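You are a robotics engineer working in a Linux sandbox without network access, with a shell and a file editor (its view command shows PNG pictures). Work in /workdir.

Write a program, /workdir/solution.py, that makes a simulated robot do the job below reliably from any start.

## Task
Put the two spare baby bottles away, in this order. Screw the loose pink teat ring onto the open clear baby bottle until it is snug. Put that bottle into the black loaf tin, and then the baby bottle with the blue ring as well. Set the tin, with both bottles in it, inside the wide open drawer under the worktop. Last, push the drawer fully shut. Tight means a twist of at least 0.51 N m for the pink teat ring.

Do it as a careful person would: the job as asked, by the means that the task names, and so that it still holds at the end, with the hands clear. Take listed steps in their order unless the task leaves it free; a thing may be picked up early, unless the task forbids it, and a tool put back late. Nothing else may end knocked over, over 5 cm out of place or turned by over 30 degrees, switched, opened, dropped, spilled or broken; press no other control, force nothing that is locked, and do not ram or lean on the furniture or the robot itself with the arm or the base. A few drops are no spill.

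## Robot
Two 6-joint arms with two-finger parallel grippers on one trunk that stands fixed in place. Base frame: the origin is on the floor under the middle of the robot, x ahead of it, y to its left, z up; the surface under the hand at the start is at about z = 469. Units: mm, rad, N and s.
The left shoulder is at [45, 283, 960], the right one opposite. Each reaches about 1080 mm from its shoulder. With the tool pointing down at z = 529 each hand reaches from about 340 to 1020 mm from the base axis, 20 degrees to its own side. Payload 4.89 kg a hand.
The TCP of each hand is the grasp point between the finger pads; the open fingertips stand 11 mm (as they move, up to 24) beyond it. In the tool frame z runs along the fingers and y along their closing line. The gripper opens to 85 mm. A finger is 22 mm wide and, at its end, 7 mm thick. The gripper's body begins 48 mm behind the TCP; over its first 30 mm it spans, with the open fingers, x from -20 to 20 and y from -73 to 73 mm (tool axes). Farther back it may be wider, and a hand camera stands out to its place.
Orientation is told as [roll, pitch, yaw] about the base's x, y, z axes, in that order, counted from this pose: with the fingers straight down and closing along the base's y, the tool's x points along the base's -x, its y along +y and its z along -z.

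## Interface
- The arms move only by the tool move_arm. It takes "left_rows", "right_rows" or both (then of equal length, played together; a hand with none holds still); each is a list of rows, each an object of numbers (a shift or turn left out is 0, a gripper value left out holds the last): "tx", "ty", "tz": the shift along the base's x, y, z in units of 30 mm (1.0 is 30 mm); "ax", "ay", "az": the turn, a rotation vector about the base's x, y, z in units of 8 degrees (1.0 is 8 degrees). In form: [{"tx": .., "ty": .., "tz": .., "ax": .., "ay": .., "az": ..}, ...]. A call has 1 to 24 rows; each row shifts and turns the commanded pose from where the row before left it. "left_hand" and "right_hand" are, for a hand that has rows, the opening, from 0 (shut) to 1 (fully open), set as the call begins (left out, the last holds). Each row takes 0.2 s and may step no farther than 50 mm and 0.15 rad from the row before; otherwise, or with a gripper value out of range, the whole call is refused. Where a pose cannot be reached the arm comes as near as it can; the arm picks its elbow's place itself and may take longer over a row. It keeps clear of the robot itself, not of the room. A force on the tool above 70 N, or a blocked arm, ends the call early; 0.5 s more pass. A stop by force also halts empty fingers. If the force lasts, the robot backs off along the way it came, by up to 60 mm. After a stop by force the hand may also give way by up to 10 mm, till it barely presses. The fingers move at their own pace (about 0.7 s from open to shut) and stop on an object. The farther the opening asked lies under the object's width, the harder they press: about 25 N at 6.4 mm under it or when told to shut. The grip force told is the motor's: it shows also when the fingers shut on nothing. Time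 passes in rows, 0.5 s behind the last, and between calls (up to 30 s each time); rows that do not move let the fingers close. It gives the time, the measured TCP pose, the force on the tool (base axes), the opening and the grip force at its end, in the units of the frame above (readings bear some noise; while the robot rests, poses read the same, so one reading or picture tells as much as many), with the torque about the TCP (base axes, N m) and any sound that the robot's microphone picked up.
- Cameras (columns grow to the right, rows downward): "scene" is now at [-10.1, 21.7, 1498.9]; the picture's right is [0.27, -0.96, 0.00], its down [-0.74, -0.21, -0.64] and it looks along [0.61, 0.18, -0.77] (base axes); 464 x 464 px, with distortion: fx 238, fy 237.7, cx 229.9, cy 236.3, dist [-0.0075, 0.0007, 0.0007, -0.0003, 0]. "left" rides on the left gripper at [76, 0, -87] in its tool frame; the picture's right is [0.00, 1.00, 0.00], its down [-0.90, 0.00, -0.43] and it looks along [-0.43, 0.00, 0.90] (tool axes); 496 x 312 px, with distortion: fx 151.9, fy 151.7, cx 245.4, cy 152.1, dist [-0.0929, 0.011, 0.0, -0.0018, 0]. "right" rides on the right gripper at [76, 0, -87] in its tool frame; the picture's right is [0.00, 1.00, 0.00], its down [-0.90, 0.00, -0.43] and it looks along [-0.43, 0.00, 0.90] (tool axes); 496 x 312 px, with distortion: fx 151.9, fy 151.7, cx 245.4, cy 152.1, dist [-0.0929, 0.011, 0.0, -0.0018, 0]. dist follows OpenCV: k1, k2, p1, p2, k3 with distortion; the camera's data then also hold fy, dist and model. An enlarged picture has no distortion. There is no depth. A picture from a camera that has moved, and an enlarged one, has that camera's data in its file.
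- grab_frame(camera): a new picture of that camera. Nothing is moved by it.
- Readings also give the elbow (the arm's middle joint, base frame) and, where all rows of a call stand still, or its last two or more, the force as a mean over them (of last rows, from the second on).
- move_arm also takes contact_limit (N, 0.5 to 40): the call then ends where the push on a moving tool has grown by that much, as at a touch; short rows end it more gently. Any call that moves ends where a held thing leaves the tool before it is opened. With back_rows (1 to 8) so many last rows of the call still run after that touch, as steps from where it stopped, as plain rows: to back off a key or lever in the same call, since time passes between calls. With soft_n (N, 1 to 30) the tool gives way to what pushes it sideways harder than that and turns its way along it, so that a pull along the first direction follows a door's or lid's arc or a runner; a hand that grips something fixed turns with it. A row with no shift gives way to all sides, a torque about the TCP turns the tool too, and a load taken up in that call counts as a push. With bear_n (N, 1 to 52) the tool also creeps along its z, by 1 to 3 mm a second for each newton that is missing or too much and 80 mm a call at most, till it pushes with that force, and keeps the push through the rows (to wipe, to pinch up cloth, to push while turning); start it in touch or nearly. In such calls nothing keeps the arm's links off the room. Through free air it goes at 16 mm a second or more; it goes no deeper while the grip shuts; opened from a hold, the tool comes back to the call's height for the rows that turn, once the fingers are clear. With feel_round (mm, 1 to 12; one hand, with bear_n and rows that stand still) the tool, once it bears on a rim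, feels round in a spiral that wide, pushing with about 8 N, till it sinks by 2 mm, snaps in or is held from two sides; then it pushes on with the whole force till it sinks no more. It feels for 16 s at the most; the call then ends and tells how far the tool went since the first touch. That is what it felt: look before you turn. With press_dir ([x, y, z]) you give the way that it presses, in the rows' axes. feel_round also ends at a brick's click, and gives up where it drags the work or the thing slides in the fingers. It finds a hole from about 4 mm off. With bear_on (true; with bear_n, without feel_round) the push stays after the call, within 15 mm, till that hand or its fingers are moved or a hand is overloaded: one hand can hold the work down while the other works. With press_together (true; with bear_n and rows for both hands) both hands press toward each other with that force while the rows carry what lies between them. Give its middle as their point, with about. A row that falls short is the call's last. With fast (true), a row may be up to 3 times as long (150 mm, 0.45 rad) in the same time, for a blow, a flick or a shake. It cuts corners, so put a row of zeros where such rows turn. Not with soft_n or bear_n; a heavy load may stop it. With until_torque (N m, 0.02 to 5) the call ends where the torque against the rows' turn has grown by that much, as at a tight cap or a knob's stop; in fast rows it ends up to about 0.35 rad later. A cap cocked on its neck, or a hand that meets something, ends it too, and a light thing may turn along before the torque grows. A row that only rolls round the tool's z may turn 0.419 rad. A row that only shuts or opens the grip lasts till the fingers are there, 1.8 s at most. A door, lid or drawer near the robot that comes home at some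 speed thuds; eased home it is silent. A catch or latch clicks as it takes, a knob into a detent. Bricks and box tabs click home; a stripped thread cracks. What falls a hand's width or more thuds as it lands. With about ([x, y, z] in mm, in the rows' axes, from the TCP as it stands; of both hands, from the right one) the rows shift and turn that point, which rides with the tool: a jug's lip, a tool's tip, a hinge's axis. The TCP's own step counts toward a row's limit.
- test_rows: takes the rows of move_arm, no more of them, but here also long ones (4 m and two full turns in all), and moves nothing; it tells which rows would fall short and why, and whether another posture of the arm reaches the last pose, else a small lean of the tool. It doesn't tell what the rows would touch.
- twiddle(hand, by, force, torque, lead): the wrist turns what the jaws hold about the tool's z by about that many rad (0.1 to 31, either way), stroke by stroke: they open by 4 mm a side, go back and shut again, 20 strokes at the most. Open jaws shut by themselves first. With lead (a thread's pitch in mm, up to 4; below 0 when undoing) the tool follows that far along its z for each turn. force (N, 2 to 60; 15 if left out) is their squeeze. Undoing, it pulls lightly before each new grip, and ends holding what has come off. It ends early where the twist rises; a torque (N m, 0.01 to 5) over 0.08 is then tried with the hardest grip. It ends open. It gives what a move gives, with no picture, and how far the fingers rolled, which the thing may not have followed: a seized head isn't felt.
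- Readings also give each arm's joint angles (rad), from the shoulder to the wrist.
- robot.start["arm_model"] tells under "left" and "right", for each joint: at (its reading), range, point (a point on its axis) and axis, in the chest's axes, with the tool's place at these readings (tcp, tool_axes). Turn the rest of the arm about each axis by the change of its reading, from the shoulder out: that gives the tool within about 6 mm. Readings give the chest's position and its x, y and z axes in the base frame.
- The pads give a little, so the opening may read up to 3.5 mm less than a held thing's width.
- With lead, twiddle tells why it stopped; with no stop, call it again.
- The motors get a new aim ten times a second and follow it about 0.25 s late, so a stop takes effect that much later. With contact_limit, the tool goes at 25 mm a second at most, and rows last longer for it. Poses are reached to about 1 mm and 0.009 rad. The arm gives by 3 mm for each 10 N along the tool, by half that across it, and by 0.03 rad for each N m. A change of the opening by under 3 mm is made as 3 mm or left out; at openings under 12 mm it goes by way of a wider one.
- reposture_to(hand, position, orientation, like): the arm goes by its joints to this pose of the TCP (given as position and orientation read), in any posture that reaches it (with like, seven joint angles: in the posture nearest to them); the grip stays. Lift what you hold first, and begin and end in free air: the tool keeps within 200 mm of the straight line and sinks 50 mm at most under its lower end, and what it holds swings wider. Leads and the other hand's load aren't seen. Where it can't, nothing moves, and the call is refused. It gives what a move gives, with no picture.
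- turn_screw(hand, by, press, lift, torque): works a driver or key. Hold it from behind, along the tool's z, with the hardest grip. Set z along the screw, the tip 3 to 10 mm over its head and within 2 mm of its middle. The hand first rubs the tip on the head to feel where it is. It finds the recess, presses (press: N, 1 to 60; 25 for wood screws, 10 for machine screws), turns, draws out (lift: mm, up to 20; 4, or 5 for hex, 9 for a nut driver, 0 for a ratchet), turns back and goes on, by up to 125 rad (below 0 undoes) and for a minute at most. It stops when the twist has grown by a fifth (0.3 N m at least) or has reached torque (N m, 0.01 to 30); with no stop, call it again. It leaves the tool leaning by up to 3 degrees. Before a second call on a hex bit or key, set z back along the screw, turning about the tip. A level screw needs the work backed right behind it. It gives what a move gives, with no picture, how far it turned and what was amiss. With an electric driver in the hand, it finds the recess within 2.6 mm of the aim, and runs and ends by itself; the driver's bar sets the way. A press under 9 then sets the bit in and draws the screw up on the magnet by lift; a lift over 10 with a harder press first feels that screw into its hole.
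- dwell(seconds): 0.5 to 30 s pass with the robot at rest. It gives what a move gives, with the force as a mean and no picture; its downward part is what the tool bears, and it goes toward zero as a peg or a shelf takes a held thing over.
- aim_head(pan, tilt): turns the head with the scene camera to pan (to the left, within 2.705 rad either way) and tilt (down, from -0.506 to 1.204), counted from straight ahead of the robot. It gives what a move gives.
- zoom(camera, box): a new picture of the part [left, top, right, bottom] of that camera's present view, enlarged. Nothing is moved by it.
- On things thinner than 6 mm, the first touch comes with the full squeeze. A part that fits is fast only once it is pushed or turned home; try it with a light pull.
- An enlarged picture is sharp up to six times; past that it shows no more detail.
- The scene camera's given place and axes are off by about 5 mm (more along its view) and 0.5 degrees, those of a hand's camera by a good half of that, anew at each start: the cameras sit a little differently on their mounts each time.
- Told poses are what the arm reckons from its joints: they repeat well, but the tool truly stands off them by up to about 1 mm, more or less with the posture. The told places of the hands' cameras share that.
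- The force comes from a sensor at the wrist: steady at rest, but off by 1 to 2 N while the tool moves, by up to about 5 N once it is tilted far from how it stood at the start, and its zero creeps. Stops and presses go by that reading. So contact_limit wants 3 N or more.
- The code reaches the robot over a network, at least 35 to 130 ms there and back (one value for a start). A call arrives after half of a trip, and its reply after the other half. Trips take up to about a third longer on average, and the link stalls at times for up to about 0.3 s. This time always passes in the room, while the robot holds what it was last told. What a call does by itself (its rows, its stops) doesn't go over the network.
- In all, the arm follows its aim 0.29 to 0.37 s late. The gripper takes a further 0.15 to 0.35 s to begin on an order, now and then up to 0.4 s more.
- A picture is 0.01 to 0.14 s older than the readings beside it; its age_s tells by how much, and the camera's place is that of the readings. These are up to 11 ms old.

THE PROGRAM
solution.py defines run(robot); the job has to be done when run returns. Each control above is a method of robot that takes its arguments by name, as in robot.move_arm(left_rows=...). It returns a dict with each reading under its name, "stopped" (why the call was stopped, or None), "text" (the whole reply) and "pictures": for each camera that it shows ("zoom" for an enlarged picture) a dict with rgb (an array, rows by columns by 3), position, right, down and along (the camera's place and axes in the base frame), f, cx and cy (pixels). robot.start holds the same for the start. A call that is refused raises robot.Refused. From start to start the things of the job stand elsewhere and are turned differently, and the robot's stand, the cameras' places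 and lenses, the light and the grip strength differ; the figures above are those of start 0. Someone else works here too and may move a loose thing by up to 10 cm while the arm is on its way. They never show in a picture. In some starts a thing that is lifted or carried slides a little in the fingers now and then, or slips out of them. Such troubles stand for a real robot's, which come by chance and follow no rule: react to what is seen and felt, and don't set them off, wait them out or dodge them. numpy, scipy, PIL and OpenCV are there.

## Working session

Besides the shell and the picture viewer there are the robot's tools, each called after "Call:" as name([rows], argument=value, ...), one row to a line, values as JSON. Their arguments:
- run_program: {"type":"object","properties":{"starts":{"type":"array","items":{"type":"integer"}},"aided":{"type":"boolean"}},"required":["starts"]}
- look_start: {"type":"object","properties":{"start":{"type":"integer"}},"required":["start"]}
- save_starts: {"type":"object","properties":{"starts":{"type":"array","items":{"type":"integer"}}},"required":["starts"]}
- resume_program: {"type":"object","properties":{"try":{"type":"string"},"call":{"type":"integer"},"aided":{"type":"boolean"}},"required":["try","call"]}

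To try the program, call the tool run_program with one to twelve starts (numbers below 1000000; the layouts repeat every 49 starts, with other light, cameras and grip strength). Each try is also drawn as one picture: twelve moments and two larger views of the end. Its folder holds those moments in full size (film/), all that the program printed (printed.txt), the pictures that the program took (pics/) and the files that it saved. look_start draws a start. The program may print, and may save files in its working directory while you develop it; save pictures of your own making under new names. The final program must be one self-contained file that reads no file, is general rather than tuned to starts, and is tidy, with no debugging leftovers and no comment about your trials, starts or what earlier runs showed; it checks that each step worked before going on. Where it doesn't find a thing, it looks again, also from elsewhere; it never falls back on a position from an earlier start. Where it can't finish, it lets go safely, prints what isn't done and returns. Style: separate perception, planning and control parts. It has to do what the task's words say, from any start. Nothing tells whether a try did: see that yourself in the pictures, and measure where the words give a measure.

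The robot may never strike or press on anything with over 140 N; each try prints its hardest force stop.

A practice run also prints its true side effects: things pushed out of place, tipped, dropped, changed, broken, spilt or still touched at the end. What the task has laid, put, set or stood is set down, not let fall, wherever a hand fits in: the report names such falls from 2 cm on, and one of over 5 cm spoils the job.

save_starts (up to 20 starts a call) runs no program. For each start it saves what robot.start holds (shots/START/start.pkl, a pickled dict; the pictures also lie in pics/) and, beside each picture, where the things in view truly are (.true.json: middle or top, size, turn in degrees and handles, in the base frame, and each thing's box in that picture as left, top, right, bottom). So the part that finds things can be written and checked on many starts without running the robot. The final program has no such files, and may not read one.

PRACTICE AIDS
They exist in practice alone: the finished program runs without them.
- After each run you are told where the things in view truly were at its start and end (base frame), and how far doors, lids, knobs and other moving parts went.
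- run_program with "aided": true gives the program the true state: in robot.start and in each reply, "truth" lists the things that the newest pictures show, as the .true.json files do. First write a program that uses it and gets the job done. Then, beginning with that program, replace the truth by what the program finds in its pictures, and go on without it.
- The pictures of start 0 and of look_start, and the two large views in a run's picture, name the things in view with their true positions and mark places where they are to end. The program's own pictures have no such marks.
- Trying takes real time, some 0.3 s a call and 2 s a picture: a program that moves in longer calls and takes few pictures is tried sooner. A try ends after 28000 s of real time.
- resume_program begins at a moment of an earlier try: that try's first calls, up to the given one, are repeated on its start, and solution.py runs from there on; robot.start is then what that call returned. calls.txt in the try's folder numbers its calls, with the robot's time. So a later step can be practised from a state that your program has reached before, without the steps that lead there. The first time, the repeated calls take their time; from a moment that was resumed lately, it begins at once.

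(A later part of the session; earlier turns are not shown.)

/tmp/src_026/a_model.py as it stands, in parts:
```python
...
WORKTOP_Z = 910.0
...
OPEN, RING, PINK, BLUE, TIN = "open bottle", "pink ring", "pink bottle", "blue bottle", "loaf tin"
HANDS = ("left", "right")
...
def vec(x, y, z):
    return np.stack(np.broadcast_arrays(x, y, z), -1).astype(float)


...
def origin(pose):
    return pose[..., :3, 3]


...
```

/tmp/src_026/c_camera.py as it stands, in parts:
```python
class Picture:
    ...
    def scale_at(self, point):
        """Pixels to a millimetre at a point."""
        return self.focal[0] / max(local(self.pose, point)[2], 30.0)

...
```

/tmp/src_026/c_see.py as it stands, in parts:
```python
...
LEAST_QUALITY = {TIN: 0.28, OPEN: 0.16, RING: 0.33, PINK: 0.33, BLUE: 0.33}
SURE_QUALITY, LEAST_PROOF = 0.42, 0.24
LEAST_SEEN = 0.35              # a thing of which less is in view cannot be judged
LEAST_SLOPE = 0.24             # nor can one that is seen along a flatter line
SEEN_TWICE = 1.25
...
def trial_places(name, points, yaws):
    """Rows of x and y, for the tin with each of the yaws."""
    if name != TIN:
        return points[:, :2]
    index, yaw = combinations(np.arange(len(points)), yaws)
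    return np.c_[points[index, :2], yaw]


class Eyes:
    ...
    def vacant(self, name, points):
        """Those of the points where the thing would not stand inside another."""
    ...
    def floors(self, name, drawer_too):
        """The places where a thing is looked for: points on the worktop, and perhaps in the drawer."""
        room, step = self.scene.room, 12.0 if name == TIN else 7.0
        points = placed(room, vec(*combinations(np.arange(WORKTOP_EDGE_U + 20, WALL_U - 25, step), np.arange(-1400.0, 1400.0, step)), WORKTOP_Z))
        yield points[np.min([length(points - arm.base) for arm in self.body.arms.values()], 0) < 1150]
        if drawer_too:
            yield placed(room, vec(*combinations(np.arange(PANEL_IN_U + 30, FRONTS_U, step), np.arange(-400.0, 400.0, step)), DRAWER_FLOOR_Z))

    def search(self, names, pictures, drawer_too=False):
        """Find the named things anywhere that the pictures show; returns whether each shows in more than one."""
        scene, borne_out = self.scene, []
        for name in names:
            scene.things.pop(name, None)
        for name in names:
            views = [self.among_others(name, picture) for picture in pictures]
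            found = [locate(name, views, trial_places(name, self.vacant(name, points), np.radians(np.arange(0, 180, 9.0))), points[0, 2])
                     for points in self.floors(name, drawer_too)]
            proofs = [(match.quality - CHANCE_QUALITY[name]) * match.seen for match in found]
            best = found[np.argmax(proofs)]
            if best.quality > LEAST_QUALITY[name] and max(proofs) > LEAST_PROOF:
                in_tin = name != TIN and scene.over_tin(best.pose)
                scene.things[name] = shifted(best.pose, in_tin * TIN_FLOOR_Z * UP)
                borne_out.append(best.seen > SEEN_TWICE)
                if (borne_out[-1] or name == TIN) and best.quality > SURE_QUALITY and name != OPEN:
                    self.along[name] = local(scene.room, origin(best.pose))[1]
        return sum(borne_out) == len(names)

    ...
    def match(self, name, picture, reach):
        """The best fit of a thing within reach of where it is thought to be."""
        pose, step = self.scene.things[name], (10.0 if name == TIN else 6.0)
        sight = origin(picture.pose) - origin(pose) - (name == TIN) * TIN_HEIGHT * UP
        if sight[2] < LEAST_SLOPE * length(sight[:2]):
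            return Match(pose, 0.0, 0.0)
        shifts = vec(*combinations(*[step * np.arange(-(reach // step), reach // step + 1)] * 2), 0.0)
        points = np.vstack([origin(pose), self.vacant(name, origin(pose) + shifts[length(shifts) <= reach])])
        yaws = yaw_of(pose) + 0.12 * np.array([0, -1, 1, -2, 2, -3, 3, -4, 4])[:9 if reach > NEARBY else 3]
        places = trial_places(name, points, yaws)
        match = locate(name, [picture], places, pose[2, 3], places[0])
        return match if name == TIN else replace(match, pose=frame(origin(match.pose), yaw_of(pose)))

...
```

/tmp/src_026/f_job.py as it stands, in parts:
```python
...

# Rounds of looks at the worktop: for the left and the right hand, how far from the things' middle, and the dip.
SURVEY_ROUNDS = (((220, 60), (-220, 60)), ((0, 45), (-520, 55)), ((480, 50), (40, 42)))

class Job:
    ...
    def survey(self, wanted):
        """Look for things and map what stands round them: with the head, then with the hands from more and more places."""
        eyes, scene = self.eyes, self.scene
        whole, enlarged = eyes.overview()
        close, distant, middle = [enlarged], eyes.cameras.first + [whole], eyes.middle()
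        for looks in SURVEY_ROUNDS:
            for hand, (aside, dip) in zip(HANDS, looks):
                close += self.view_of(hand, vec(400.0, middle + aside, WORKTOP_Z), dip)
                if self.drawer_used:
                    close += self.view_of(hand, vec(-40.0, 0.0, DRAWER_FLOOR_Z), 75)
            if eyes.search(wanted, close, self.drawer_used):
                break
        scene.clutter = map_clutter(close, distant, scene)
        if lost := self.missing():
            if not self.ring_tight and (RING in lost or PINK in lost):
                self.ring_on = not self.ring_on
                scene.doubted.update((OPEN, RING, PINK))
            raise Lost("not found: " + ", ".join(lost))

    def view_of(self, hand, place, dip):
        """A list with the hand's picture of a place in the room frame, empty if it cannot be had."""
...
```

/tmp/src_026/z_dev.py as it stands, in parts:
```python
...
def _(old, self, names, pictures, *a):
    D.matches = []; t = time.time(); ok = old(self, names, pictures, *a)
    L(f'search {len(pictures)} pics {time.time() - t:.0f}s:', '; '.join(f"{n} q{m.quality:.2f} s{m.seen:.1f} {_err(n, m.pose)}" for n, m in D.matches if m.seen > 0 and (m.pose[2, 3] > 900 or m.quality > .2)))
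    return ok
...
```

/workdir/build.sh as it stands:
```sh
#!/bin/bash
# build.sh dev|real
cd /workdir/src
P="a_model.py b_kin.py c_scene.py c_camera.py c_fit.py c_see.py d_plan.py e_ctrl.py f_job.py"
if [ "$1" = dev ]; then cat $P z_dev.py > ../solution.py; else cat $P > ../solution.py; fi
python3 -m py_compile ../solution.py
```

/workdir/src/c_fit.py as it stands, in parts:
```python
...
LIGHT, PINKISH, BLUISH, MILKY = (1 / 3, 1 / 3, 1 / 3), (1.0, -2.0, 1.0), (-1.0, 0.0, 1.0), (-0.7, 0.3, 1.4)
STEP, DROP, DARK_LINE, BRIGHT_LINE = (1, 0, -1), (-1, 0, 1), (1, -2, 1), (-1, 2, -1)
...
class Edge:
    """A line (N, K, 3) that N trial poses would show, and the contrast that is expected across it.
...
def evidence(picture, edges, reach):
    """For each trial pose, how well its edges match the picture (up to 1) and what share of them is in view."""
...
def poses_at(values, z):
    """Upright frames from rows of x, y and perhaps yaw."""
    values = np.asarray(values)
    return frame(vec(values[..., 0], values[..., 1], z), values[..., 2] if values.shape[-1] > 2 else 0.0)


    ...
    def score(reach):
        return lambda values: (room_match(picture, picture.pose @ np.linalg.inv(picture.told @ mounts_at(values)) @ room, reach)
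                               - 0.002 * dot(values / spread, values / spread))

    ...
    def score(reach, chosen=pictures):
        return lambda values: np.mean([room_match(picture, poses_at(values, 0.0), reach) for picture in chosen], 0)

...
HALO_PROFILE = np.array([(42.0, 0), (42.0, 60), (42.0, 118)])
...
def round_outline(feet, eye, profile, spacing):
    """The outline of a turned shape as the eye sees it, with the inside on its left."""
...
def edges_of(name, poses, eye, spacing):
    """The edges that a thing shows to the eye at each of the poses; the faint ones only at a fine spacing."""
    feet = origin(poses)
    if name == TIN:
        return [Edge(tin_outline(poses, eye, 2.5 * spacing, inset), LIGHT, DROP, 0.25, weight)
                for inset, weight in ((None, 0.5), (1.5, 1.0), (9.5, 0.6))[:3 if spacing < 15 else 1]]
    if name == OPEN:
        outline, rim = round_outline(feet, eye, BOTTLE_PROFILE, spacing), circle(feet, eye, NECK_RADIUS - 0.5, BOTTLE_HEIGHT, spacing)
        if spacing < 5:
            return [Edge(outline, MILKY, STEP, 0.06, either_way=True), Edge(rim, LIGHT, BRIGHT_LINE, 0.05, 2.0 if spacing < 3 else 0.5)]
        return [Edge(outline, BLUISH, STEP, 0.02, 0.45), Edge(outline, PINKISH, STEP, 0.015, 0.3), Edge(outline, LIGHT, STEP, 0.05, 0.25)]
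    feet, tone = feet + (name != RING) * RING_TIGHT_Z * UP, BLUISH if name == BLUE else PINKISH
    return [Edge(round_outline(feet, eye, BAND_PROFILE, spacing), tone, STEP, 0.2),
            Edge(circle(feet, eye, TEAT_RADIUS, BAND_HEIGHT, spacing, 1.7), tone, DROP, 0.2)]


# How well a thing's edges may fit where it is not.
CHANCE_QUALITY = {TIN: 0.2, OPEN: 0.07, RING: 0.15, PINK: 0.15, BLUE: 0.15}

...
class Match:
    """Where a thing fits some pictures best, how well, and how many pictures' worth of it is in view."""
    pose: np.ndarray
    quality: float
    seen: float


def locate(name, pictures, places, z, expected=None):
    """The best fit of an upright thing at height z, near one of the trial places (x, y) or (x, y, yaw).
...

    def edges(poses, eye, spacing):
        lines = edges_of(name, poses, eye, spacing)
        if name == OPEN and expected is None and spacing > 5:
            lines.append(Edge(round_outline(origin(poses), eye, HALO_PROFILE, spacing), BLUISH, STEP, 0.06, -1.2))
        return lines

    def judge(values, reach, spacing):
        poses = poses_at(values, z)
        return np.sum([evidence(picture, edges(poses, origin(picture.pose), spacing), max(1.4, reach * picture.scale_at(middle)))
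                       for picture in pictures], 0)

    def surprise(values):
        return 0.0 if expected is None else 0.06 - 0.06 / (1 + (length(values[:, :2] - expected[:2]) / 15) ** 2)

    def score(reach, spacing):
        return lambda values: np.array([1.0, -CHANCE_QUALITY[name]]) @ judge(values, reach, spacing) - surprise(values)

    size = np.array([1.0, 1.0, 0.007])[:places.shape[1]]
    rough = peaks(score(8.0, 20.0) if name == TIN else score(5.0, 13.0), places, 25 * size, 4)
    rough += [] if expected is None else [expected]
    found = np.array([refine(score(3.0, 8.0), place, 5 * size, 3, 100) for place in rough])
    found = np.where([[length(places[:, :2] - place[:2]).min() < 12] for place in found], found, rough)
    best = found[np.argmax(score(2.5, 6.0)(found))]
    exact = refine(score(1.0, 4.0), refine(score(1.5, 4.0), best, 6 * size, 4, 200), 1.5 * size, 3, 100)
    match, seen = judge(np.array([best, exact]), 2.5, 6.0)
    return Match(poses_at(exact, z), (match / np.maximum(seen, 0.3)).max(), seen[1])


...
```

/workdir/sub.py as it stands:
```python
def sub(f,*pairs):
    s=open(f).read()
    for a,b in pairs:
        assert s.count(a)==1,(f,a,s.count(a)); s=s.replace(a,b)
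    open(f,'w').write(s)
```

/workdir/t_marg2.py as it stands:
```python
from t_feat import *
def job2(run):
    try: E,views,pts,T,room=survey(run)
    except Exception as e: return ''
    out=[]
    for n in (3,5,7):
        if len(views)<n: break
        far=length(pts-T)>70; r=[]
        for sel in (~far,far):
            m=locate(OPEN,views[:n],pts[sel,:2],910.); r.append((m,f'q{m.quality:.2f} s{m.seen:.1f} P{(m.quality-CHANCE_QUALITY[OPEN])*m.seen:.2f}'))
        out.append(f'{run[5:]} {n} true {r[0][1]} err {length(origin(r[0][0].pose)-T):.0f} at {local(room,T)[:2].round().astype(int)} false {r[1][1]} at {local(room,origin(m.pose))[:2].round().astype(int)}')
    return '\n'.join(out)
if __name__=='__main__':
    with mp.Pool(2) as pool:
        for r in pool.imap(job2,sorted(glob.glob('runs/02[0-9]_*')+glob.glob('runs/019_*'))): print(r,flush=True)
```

```bash
cd /workdir; python3 - <<'E'
from sub import sub
sub('src/c_fit.py',
("Edge(outline, BLUISH, STEP, 0.02, 0.45), Edge(outline, PINKISH, STEP, 0.015, 0.3), Edge(outline, LIGHT, STEP, 0.05, 0.25)","Edge(outline, BLUISH, STEP, 0.02, 0.55), Edge(outline, PINKISH, STEP, 0.015, 0.25), Edge(outline, LIGHT, STEP, 0.05, 0.2)"),
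("{TIN: 0.2, OPEN: 0.07, RING","{TIN: 0.2, OPEN: 0.08, RING"),
('''    """Where a thing fits some pictures best, how well, and how many pictures' worth of it is in view."""
    pose: np.ndarray
    quality: float
    seen: float
''','''    """Where a thing fits some pictures best."""
    pose: np.ndarray
    quality: float = 0.0       # how well its edges fit
    seen: float = 0.0          # how many pictures' worth of it is in view
    proof: float = 0.0         # by how much the fit beats chance, summed over the pictures
'''),
('''    def edges(poses, eye, spacing):
        lines = edges_of(name, poses, eye, spacing)
        if name == OPEN and expected is None and spacing > 5:
            lines.append(Edge(round_outline(origin(poses), eye, HALO_PROFILE, spacing), BLUISH, STEP, 0.06, -1.2))
        return lines

    def judge(values, reach, spacing):
        poses = poses_at(values, z)
        return np.sum([evidence(picture, edges(poses, origin(picture.pose), spacing), max(1.4, reach * picture.scale_at(middle)))
                       for picture in pictures], 0)
''','''    def edges(poses, eye, spacing, free):
        halo = [Edge(round_outline(origin(poses), eye, HALO_PROFILE, spacing), BLUISH, STEP, 0.06, -1.1)] if free else []
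        return edges_of(name, poses, eye, spacing) + halo

    def judge(values, reach, spacing, free=False):
        poses = poses_at(values, z)
        return np.sum([evidence(picture, edges(poses, origin(picture.pose), spacing, free), max(1.4, reach * picture.scale_at(middle)))
                       for picture in pictures], 0)
'''),
('''        return lambda values: np.array([1.0, -CHANCE_QUALITY[name]]) @ judge(values, reach, spacing) - surprise(values)
''','''        free = name == OPEN and expected is None and spacing > 5
        return lambda values: np.array([1.0, -CHANCE_QUALITY[name]]) @ judge(values, reach, spacing, free) - surprise(values)
'''),
('''    match, seen = judge(np.array([best, exact]), 2.5, 6.0)
    return Match(poses_at(exact, z), (match / np.maximum(seen, 0.3)).max(), seen[1])
''','''    both = np.array([best, exact])
    match, seen = judge(both, 2.5, 6.0)
    return Match(poses_at(exact, z), (match / np.maximum(seen, 0.3)).max(), seen[1], score(2.5, 6.0)(both).max())
'''))
sub('src/c_see.py',
("SURE_QUALITY, LEAST_PROOF = 0.42, 0.24\n","SURE_QUALITY = 0.42\nLEAST_PROOF, SURE_PROOF = 0.22, 0.45\n"),
('''returns whether each shows in more than one."""''','''returns whether each is borne out by more than one."""'''),
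('''            found = [locate(name, views, trial_places(name, self.vacant(name, points), np.radians(np.arange(0, 180, 9.0))), points[0, 2])
                     for points in self.floors(name, drawer_too)]
            proofs = [(match.quality - CHANCE_QUALITY[name]) * match.seen for match in found]
            best = found[np.argmax(proofs)]
            if best.quality > LEAST_QUALITY[name] and max(proofs) > LEAST_PROOF:
''','''            found = [locate(name, views, trial_places(name, self.vacant(name, points), np.radians(np.arange(0, 180, 9.0))), points[0, 2])
                     for points in self.floors(name, drawer_too)]
            best = max(found, key=lambda match: match.proof)
            if best.quality > LEAST_QUALITY[name] and best.proof > LEAST_PROOF:
'''),
("borne_out.append(best.seen > SEEN_TWICE)","borne_out.append(best.seen > SEEN_TWICE and best.proof > SURE_PROOF)"),
("return Match(pose, 0.0, 0.0)","return Match(pose)"))
sub('src/f_job.py',
('''# Rounds of looks at the worktop: for the left and the right hand, how far from the things' middle, and the dip.
SURVEY_ROUNDS = (((220, 60), (-220, 60)), ((0, 45), (-520, 55)), ((480, 50), (40, 42)))''',
'''# Rounds of looks at the worktop. For the left and the right hand: how deep into it, how far from the things' middle, the dip.
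SURVEY_ROUNDS = (((400, 220, 60), (400, -220, 60)), ((310, 0, 55), (400, -520, 55)), ((400, 480, 50), (340, 40, 45)))'''),
("for hand, (aside, dip) in zip(HANDS, looks):\n                close += self.view_of(hand, vec(400.0, middle + aside, WORKTOP_Z), dip)","for hand, (deep, aside, dip) in zip(HANDS, looks):\n                close += self.view_of(hand, vec(deep, middle + aside, WORKTOP_Z), dip)"))
sub('src/z_dev.py',("""f"{n} q{m.quality:.2f} s{m.seen:.1f} {_err""","""f"{n} q{m.quality:.2f} s{m.seen:.1f} P{m.proof:.2f} {_err"""))
sub('t_marg2.py',("P{(m.quality-CHANCE_QUALITY[OPEN])*m.seen:.2f}","P{m.proof:.2f}"))
E
OMP_NUM_THREADS=1 python3 t_marg2.py > /tmp/m2.txt; sort -k6,6 /tmp/m2.txt | grep . | head -14; echo; awk '{print $(NF-3), $0}' /tmp/m2.txt | grep -oE "false.*" | sort -k4,4 -r | head -8
```

```text
026_start342 3 true q0.25 s1.6 P0.19 err 10 at [185 -75] false q0.18 s1.0 P0.08 at [ 560 -945]
019_start101 3 true q0.42 s0.6 P0.20 err 9 at [237 -58] false q0.31 s0.9 P0.06 at [  269 -1396]
019_start101 5 true q0.42 s0.6 P0.20 err 9 at [237 -58] false q0.18 s0.8 P0.04 at [304  17]
026_start342 5 true q0.21 s3.9 P0.24 err 24 at [185 -75] false q0.17 s1.0 P0.03 at [367 837]
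025_start283 3 true q0.27 s3.0 P0.28 err 4 at [294 -28] false q0.17 s1.4 P0.08 at [246 532]
025_start274 3 true q0.35 s1.6 P0.38 err 4 at [180 -47] false q0.23 s2.0 P0.15 at [ 489 -889]
025_start283 5 true q0.26 s4.8 P0.41 err 4 at [294 -28] false q0.18 s2.6 P0.10 at [ 559 -945]
026_start342 7 true q0.23 s3.8 P0.42 err 3 at [185 -75] false q0.16 s3.6 P0.08 at [ 558 -943]
019_start101 7 true q0.34 s1.9 P0.43 err 3 at [237 -58] false q0.47 s0.6 P0.12 at [335 414]
025_start287 3 true q0.27 s2.5 P0.44 err 5 at [ 199 -215] false q0.20 s0.9 P0.09 at [235 490]
024_start216 3 true q0.28 s3.0 P0.48 err 3 at [ 343 -149] false q0.38 s0.7 P0.11 at [340 436]
024_start221 3 true q0.36 s1.8 P0.49 err 2 at [ 172 -217] false q0.23 s0.4 P0.05 at [318 843]
023_start150 3 true q0.27 s3.0 P0.53 err 0 at [234 -60] false q0.19 s0.8 P0.07 at [232 482]
019_start119 3 true q0.31 s3.0 P0.54 err 4 at [452 -56] false q0.19 s1.2 P0.09 at [333 822]

false q0.47 s0.6 P0.12 at [335 414]
false q0.19 s1.5 P0.10 at [ 486 -890]
false q0.19 s1.2 P0.09 at [333 822]
false q0.17 s2.2 P0.09 at [ 717 -439]
false q0.17 s1.5 P0.07 at [ 558 -937]
false q0.63 s0.5 P0.06 at [400 588]
false q0.31 s0.9 P0.06 at [  269 -1396]
false q0.29 s0.4 P0.06 at [  418 -1372]awk: cmd. line:1: (FILENAME=/tmp/m2.txt FNR=13) fatal: attempt to access field -3
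```

```bash
cd /workdir; grep . /tmp/m2.txt | sed -E 's/(.*) false (q[-0-9.]+) (s[0-9.]+) (P[-0-9.]+)(.*)/\4 \2 \3 \5 \1/' | sort -r | head -6; ./build.sh dev; cat fakeall.sh; (OMP_NUM_THREADS=1 timeout 500 ./fakeall.sh 0 48 9 29 42 5 22 2>&1 | tail -12)
```

```text
P0.31 q0.23 s3.0  at [455 294] 023_start120 3 true q0.42 s3.0 P0.94 err 0 at [369 -98]
P0.28 q0.31 s2.0  at [ 733 1143] 026_start379 3 true q0.41 s3.0 P0.92 err 5 at [ 404 -131]
P0.15 q0.23 s2.0  at [ 489 -889] 025_start274 3 true q0.35 s1.6 P0.38 err 4 at [180 -47]
P0.12 q0.47 s0.6  at [335 414] 019_start101 7 true q0.34 s1.9 P0.43 err 3 at [237 -58]
P0.12 q0.31 s1.0  at [  416 -1367] 023_start187 3 true q0.35 s3.0 P0.57 err 0 at [ 370 -131]
P0.11 q0.38 s0.7  at [340 436] 024_start216 3 true q0.28 s3.0 P0.48 err 3 at [ 343 -149]
#!/bin/bash
# fakeall.sh JIT starts...
J=$1; shift; A=(); B=(); i=0
for s in "$@"; do if (( i++ % 2 )); then B+=($s); else A+=($s); fi; done
export OMP_NUM_THREADS=1 OPENBLAS_NUM_THREADS=1
python3 fake.py $J ${A[@]} > /tmp/p0.txt 2>&1 & python3 fake.py $J ${B[@]} > /tmp/p1.txt 2>&1; wait
cat /tmp/p0.txt /tmp/p1.txt | sort -n | cut -c1-300
5 20s T332 c126 Ll Lr ob:rp45r35 ob:lp25r34 pr:rp90r35 pb:rp45r35 bb:rp75r35 lt:rp77r20 | Done
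9 11s T340 c119 Ll Lr ob:rp25r35 pr:lp90r35 pb:rp60r35 bb:rp45r35 lt:rp77r20 | Done
22 411s T419 c203 Ll Lr pr:rp70r35 pr:rp70r35 pr:rp70r35 pr:rp70r35 pr:rp70r35 pr:rp70r35 pr:rp70r35 pr:rp70r35 pr:rp70r35 pr:rp70r35 pr:rp70r35 | Not done
29 14s T363 c133 Ll Lr ob:rp25r35 pr:lp90r35 lt:rp47r35 pb:rp60r35 bb:rp45r35 lt:rp77r20 | Done
42 13s T338 c119 Ll Lr ob:rp25r35 pr:lp90r35 pb:lp60r35 bb:rp45r35 lt:lp77r20 | Done
48 13s T337 c118 Ll Lr ob:rp25r35 pr:lp90r35 pb:rp60r35 bb:rp30r35 lt:lp77r20 | Done
```

```bash
cd /workdir; cat fake.py; diff /tmp/src_026/d_plan.py src/d_plan.py; grep -l . runs/*/log.txt | while read f; do n=${f#*start}; n=${n%%/*}; if [ $((n % 49)) = 22 ] || [ $((n % 49)) = 36 ]; then echo $f; tail -2 $(dirname $f)/printed.txt; fi; done
```

```text
"""Kinematic stand-in for the robot, for testing the job logic. fake.py JIT starts..."""
import sys,time,json,pickle,io,contextlib
exec(''.join(open(f'src/{f}.py').read() for f in ('a_model','b_kin','c_scene','d_plan','e_ctrl','f_job')))
import glob,os
HM=pickle.load(open(os.environ.get('HM') or sorted(glob.glob('runs/018_start100/clutter*.pkl'))[-1],'rb'))[0]
MOST_MOVES=int(os.environ.get('MM',11))
def true_clutter(room,things={}):
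    h=HM.copy(); c=Clutter.cells()[...,:2]
    for x,y,_,r in moved_spheres(np.linalg.inv(room),Scene(room,None,things).spheres()): h[length(c-[x,y])<r+15]=0
    return Clutter(room,h)
def map_clutter(c,d,scene): return true_clutter(scene.room,scene.things)
def layout(s):
    T={}
    for c in ('scene','left','right'):
        for t in json.load(open(f'shots/{s}/pics/000_{c}.true.json'))['things']: T[t['name']]=t
    d=T['wide middle drawer inside']; room=frame(np.array(d['top'])*[1,1,0],math.radians(d['yaw']+90))
    f=lambda n,k=0: frame(np.r_[T[n]['centre'][:2],910.],k*math.radians(T[n]['yaw']))
    return room,{OPEN:f('pink baby bottle'),BLUE:f('chilled milk bottle'),TIN:f('loaf tin',1),RING:frame(origin(room@frame(vec(230,60,910))))}
class Robot:
    class Refused(Exception): pass
    def __init__(s,n,jit):
        s.start=pickle.load(open(f'shots/{n}/start.pkl','rb')); s.r=dict(s.start); s.room,s.T=layout(n); s.b=Body(s)
        s.P={h:s.b.pose(h) for h in HANDS}; s.op={h:85. for h in HANDS}; s.held={}; s.t=0; s.calls=0; s.log=[]; s.pushed=0
        s.rng=np.random.default_rng(jit*100+n); s.victim=[OPEN,RING,BLUE,TIN][s.rng.integers(4)] if jit else None
    def reply(s,stopped=None,text=''):
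        for h in HANDS:
            q=s.b.arms[h].solve(s.P[h])
            s.r.update({h+'_position':origin(s.P[h]).copy(),h+'_orientation':Rotation.from_matrix(s.P[h][:3,:3]@TOOL_AT_ZERO).as_euler('xyz'),h+'_joint angles':np.insert(q,2,0),h+'_opening':s.op[h],h+'_finger_force':25. if h in s.held else 0})
        s.calls+=1; s.t+=.6; s.r.update(stopped=stopped,text=text,clock=round(s.t)); return dict(s.r)
    def over(s,p): return (np.abs(local(s.T[TIN],origin(p))[:2])<TIN_HALF).all()
    def floor(s,n):
        p=s.T[n]
        if n==RING and length((origin(p)-origin(s.T[OPEN]))[:2])<5: return 1014
        if n!=TIN and s.over(p): return s.T[TIN][2,3]+4
        return 910 if local(s.room,origin(p))[0]>146 else 469
    def jaws(s,h,g):
        if g>0: s.op[h]=85*g; s.held.pop(h,None); return
        s.op[h]=0
        for n,p in s.T.items():
            l=local(p,origin(s.P[h]))
            if (n==TIN and 25<l[2]<85 and (np.abs(l[:2])<np.array(TIN_HALF)+12).all()) or (n!=TIN and length(l[:2])<14 and 0<l[2]<(40 if n==RING else 130)):
                s.op[h]=58. if n!=TIN and n!=RING and l[2]<90 else JAWS[n][1]; s.held[h]=n
    def move_arm(s,**a):
        h='left' if 'left_rows' in a else 'right'; rows=a[h+'_rows']; assert len(rows)<=24
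        if h+'_hand' in a: s.jaws(h,a[h+'_hand'])
        for r in rows:
            d=30*np.array([r.get(k,0) for k in('tx','ty','tz')]); w=ROW_TURN*np.array([r.get(k,0) for k in('ax','ay','az')])
            assert length(d)<=50 and (length(w)<=.15 or (length(w)<=.419 and abs(unit(w)@s.P[h][:3,2])>.999)),(d,w)
            P=shifted(s.P[h],d); P[:3,:3]=Rotation.from_rotvec(w).as_matrix()@P[:3,:3]; s.t+=.2
            q=s.b.arms[h].solve(P)
            if np.isnan(q).any(): s.log.append('!UNREACH'); return s.reply()
            M=P@np.linalg.inv(s.P[h]); s.P[h]=P
            if h in s.held:
                n=s.held[h]
                for k in [n]+[k for k in (PINK,BLUE) if n==TIN and k in s.T and s.over(s.T[k])]: s.T[k]=M@s.T[k]
                if 'contact_limit' in a and s.T[n][2,3]<=s.floor(n): return s.reply('as much as was asked')
            elif s.op[h]==0 and P[2,3]<760:
                tip=local(s.room,placed(P,vec(*combinations((-11,11),(-7,7)),24)))[:,0].max(); s.pushed=max(s.pushed,tip-PANEL_OUT_U)
                if s.pushed>=420 and 'contact_limit' in a: return s.reply('as much as was asked','click')
            if s.victim in s.T and s.victim not in s.held.values() and length(origin(P)-origin(s.T[s.victim]))<300 and s.t>20: s.disturb()
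        return s.reply()
    def disturb(s):
        n=s.victim; s.victim=None; P=Planner(Scene(s.room,true_clutter(s.room),s.T),s.b)
        for _ in range(100):
            a=s.rng.uniform(0,6.3); c=shifted(s.T[n],vec(np.cos(a),np.sin(a),0)*s.rng.uniform(60,100))
            if P.room_for(n,c[None])[0]>28 and min(length(origin(c)-a.base) for a in s.b.arms.values())<1060: s.T[n]=c; s.log.append('J:'+n); return
    def twiddle(s,hand,**a):
        s.T[PINK]=s.T.pop(OPEN); del s.T[RING]; s.held.pop(hand,None); s.held={h:PINK for h in s.held}; s.op[hand]=65.; s.t+=60
        return dict(s.reply(text='rose to the torque'),**{'fingers rolled':4.4})
class Eyes:
    def __init__(s,body):
        s.w=body.robot; s.scene=Scene(s.w.room,true_clutter(s.w.room,s.w.T)); s.cameras=s; s.first=[]
        v=[local(s.w.room,origin(p))[1] for n,p in s.w.T.items() if n!=OPEN]; s.middle=lambda:(min(v)+max(v))/2
    def update(s,n):
        p=s.w.T[n].copy(); s.scene.things[n]=p if n==TIN or n not in s.scene.things else frame(origin(p),yaw_of(s.scene.things[n]))
    def overview(s): return 0,0
    def whole(s,h): s.w.log.append('L'+h[0]); return 0
    def search(s,names,p,d):
        for n in names: s.update(n)
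        return True
    def watch(s):
        for n in s.scene.loose():
            if n in s.w.T: s.update(n)
    def inspect(s,n,h): s.update(n)
    def glimpse(s,n,h):
        if length(origin(s.w.T[n])-origin(s.scene.things[n]))>22: s.update(n)
    def sight(s,n,h): return 0
    def pinpoint(s,n,p): s.update(n); return origin(s.w.T[n]).copy()
    def ring_offset(s,h): return np.zeros(3)
_take=Handler.take
def take(self,hand,name,grip,space_now,*a):
    self.body.robot.log.append(f"{name.split()[0][0]}{name.split()[1][0]}:{hand[0]}p{math.degrees(math.asin(min(1,-grip[2,2]))):.0f}r{space_now().approaches(grip[None])[1][0]:.0f}"); _take(self,hand,name,grip,space_now,*a)
Handler.take=take
def sim(n,jit=0):
    R=Robot(n,jit); o=io.StringIO(); J=Job(R)
    with contextlib.redirect_stdout(o): print('Not done' if J.run() else 'Done')
    return R,J,' '.join(R.log)+' | '+' / '.join(l for l in o.getvalue().split('\n') if l.startswith(('Set','Not','Done','The')))
if __name__=='__main__':
    for n in map(int,sys.argv[2:]):
        t=time.time(); R,J,o=sim(n,int(sys.argv[1])); print(n,f'{time.time()-t:.0f}s T{R.t:.0f} c{R.calls}',o,flush=True)
runs/023_start120/log.txt
Done.
clock 482 cpu 62 pics 76
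runs/023_start134/log.txt
Done.
clock 514 cpu 65 pics 85
runs/026_start316/log.txt
Done.
clock 588 cpu 90 pics 99
runs/026_start330/log.txt
Done.
clock 531 cpu 76 pics 85
runs/026_start365/log.txt
Done.
clock 461 cpu 58 pics 76
runs/026_start379/log.txt
Done.
clock 556 cpu 86 pics 90
```

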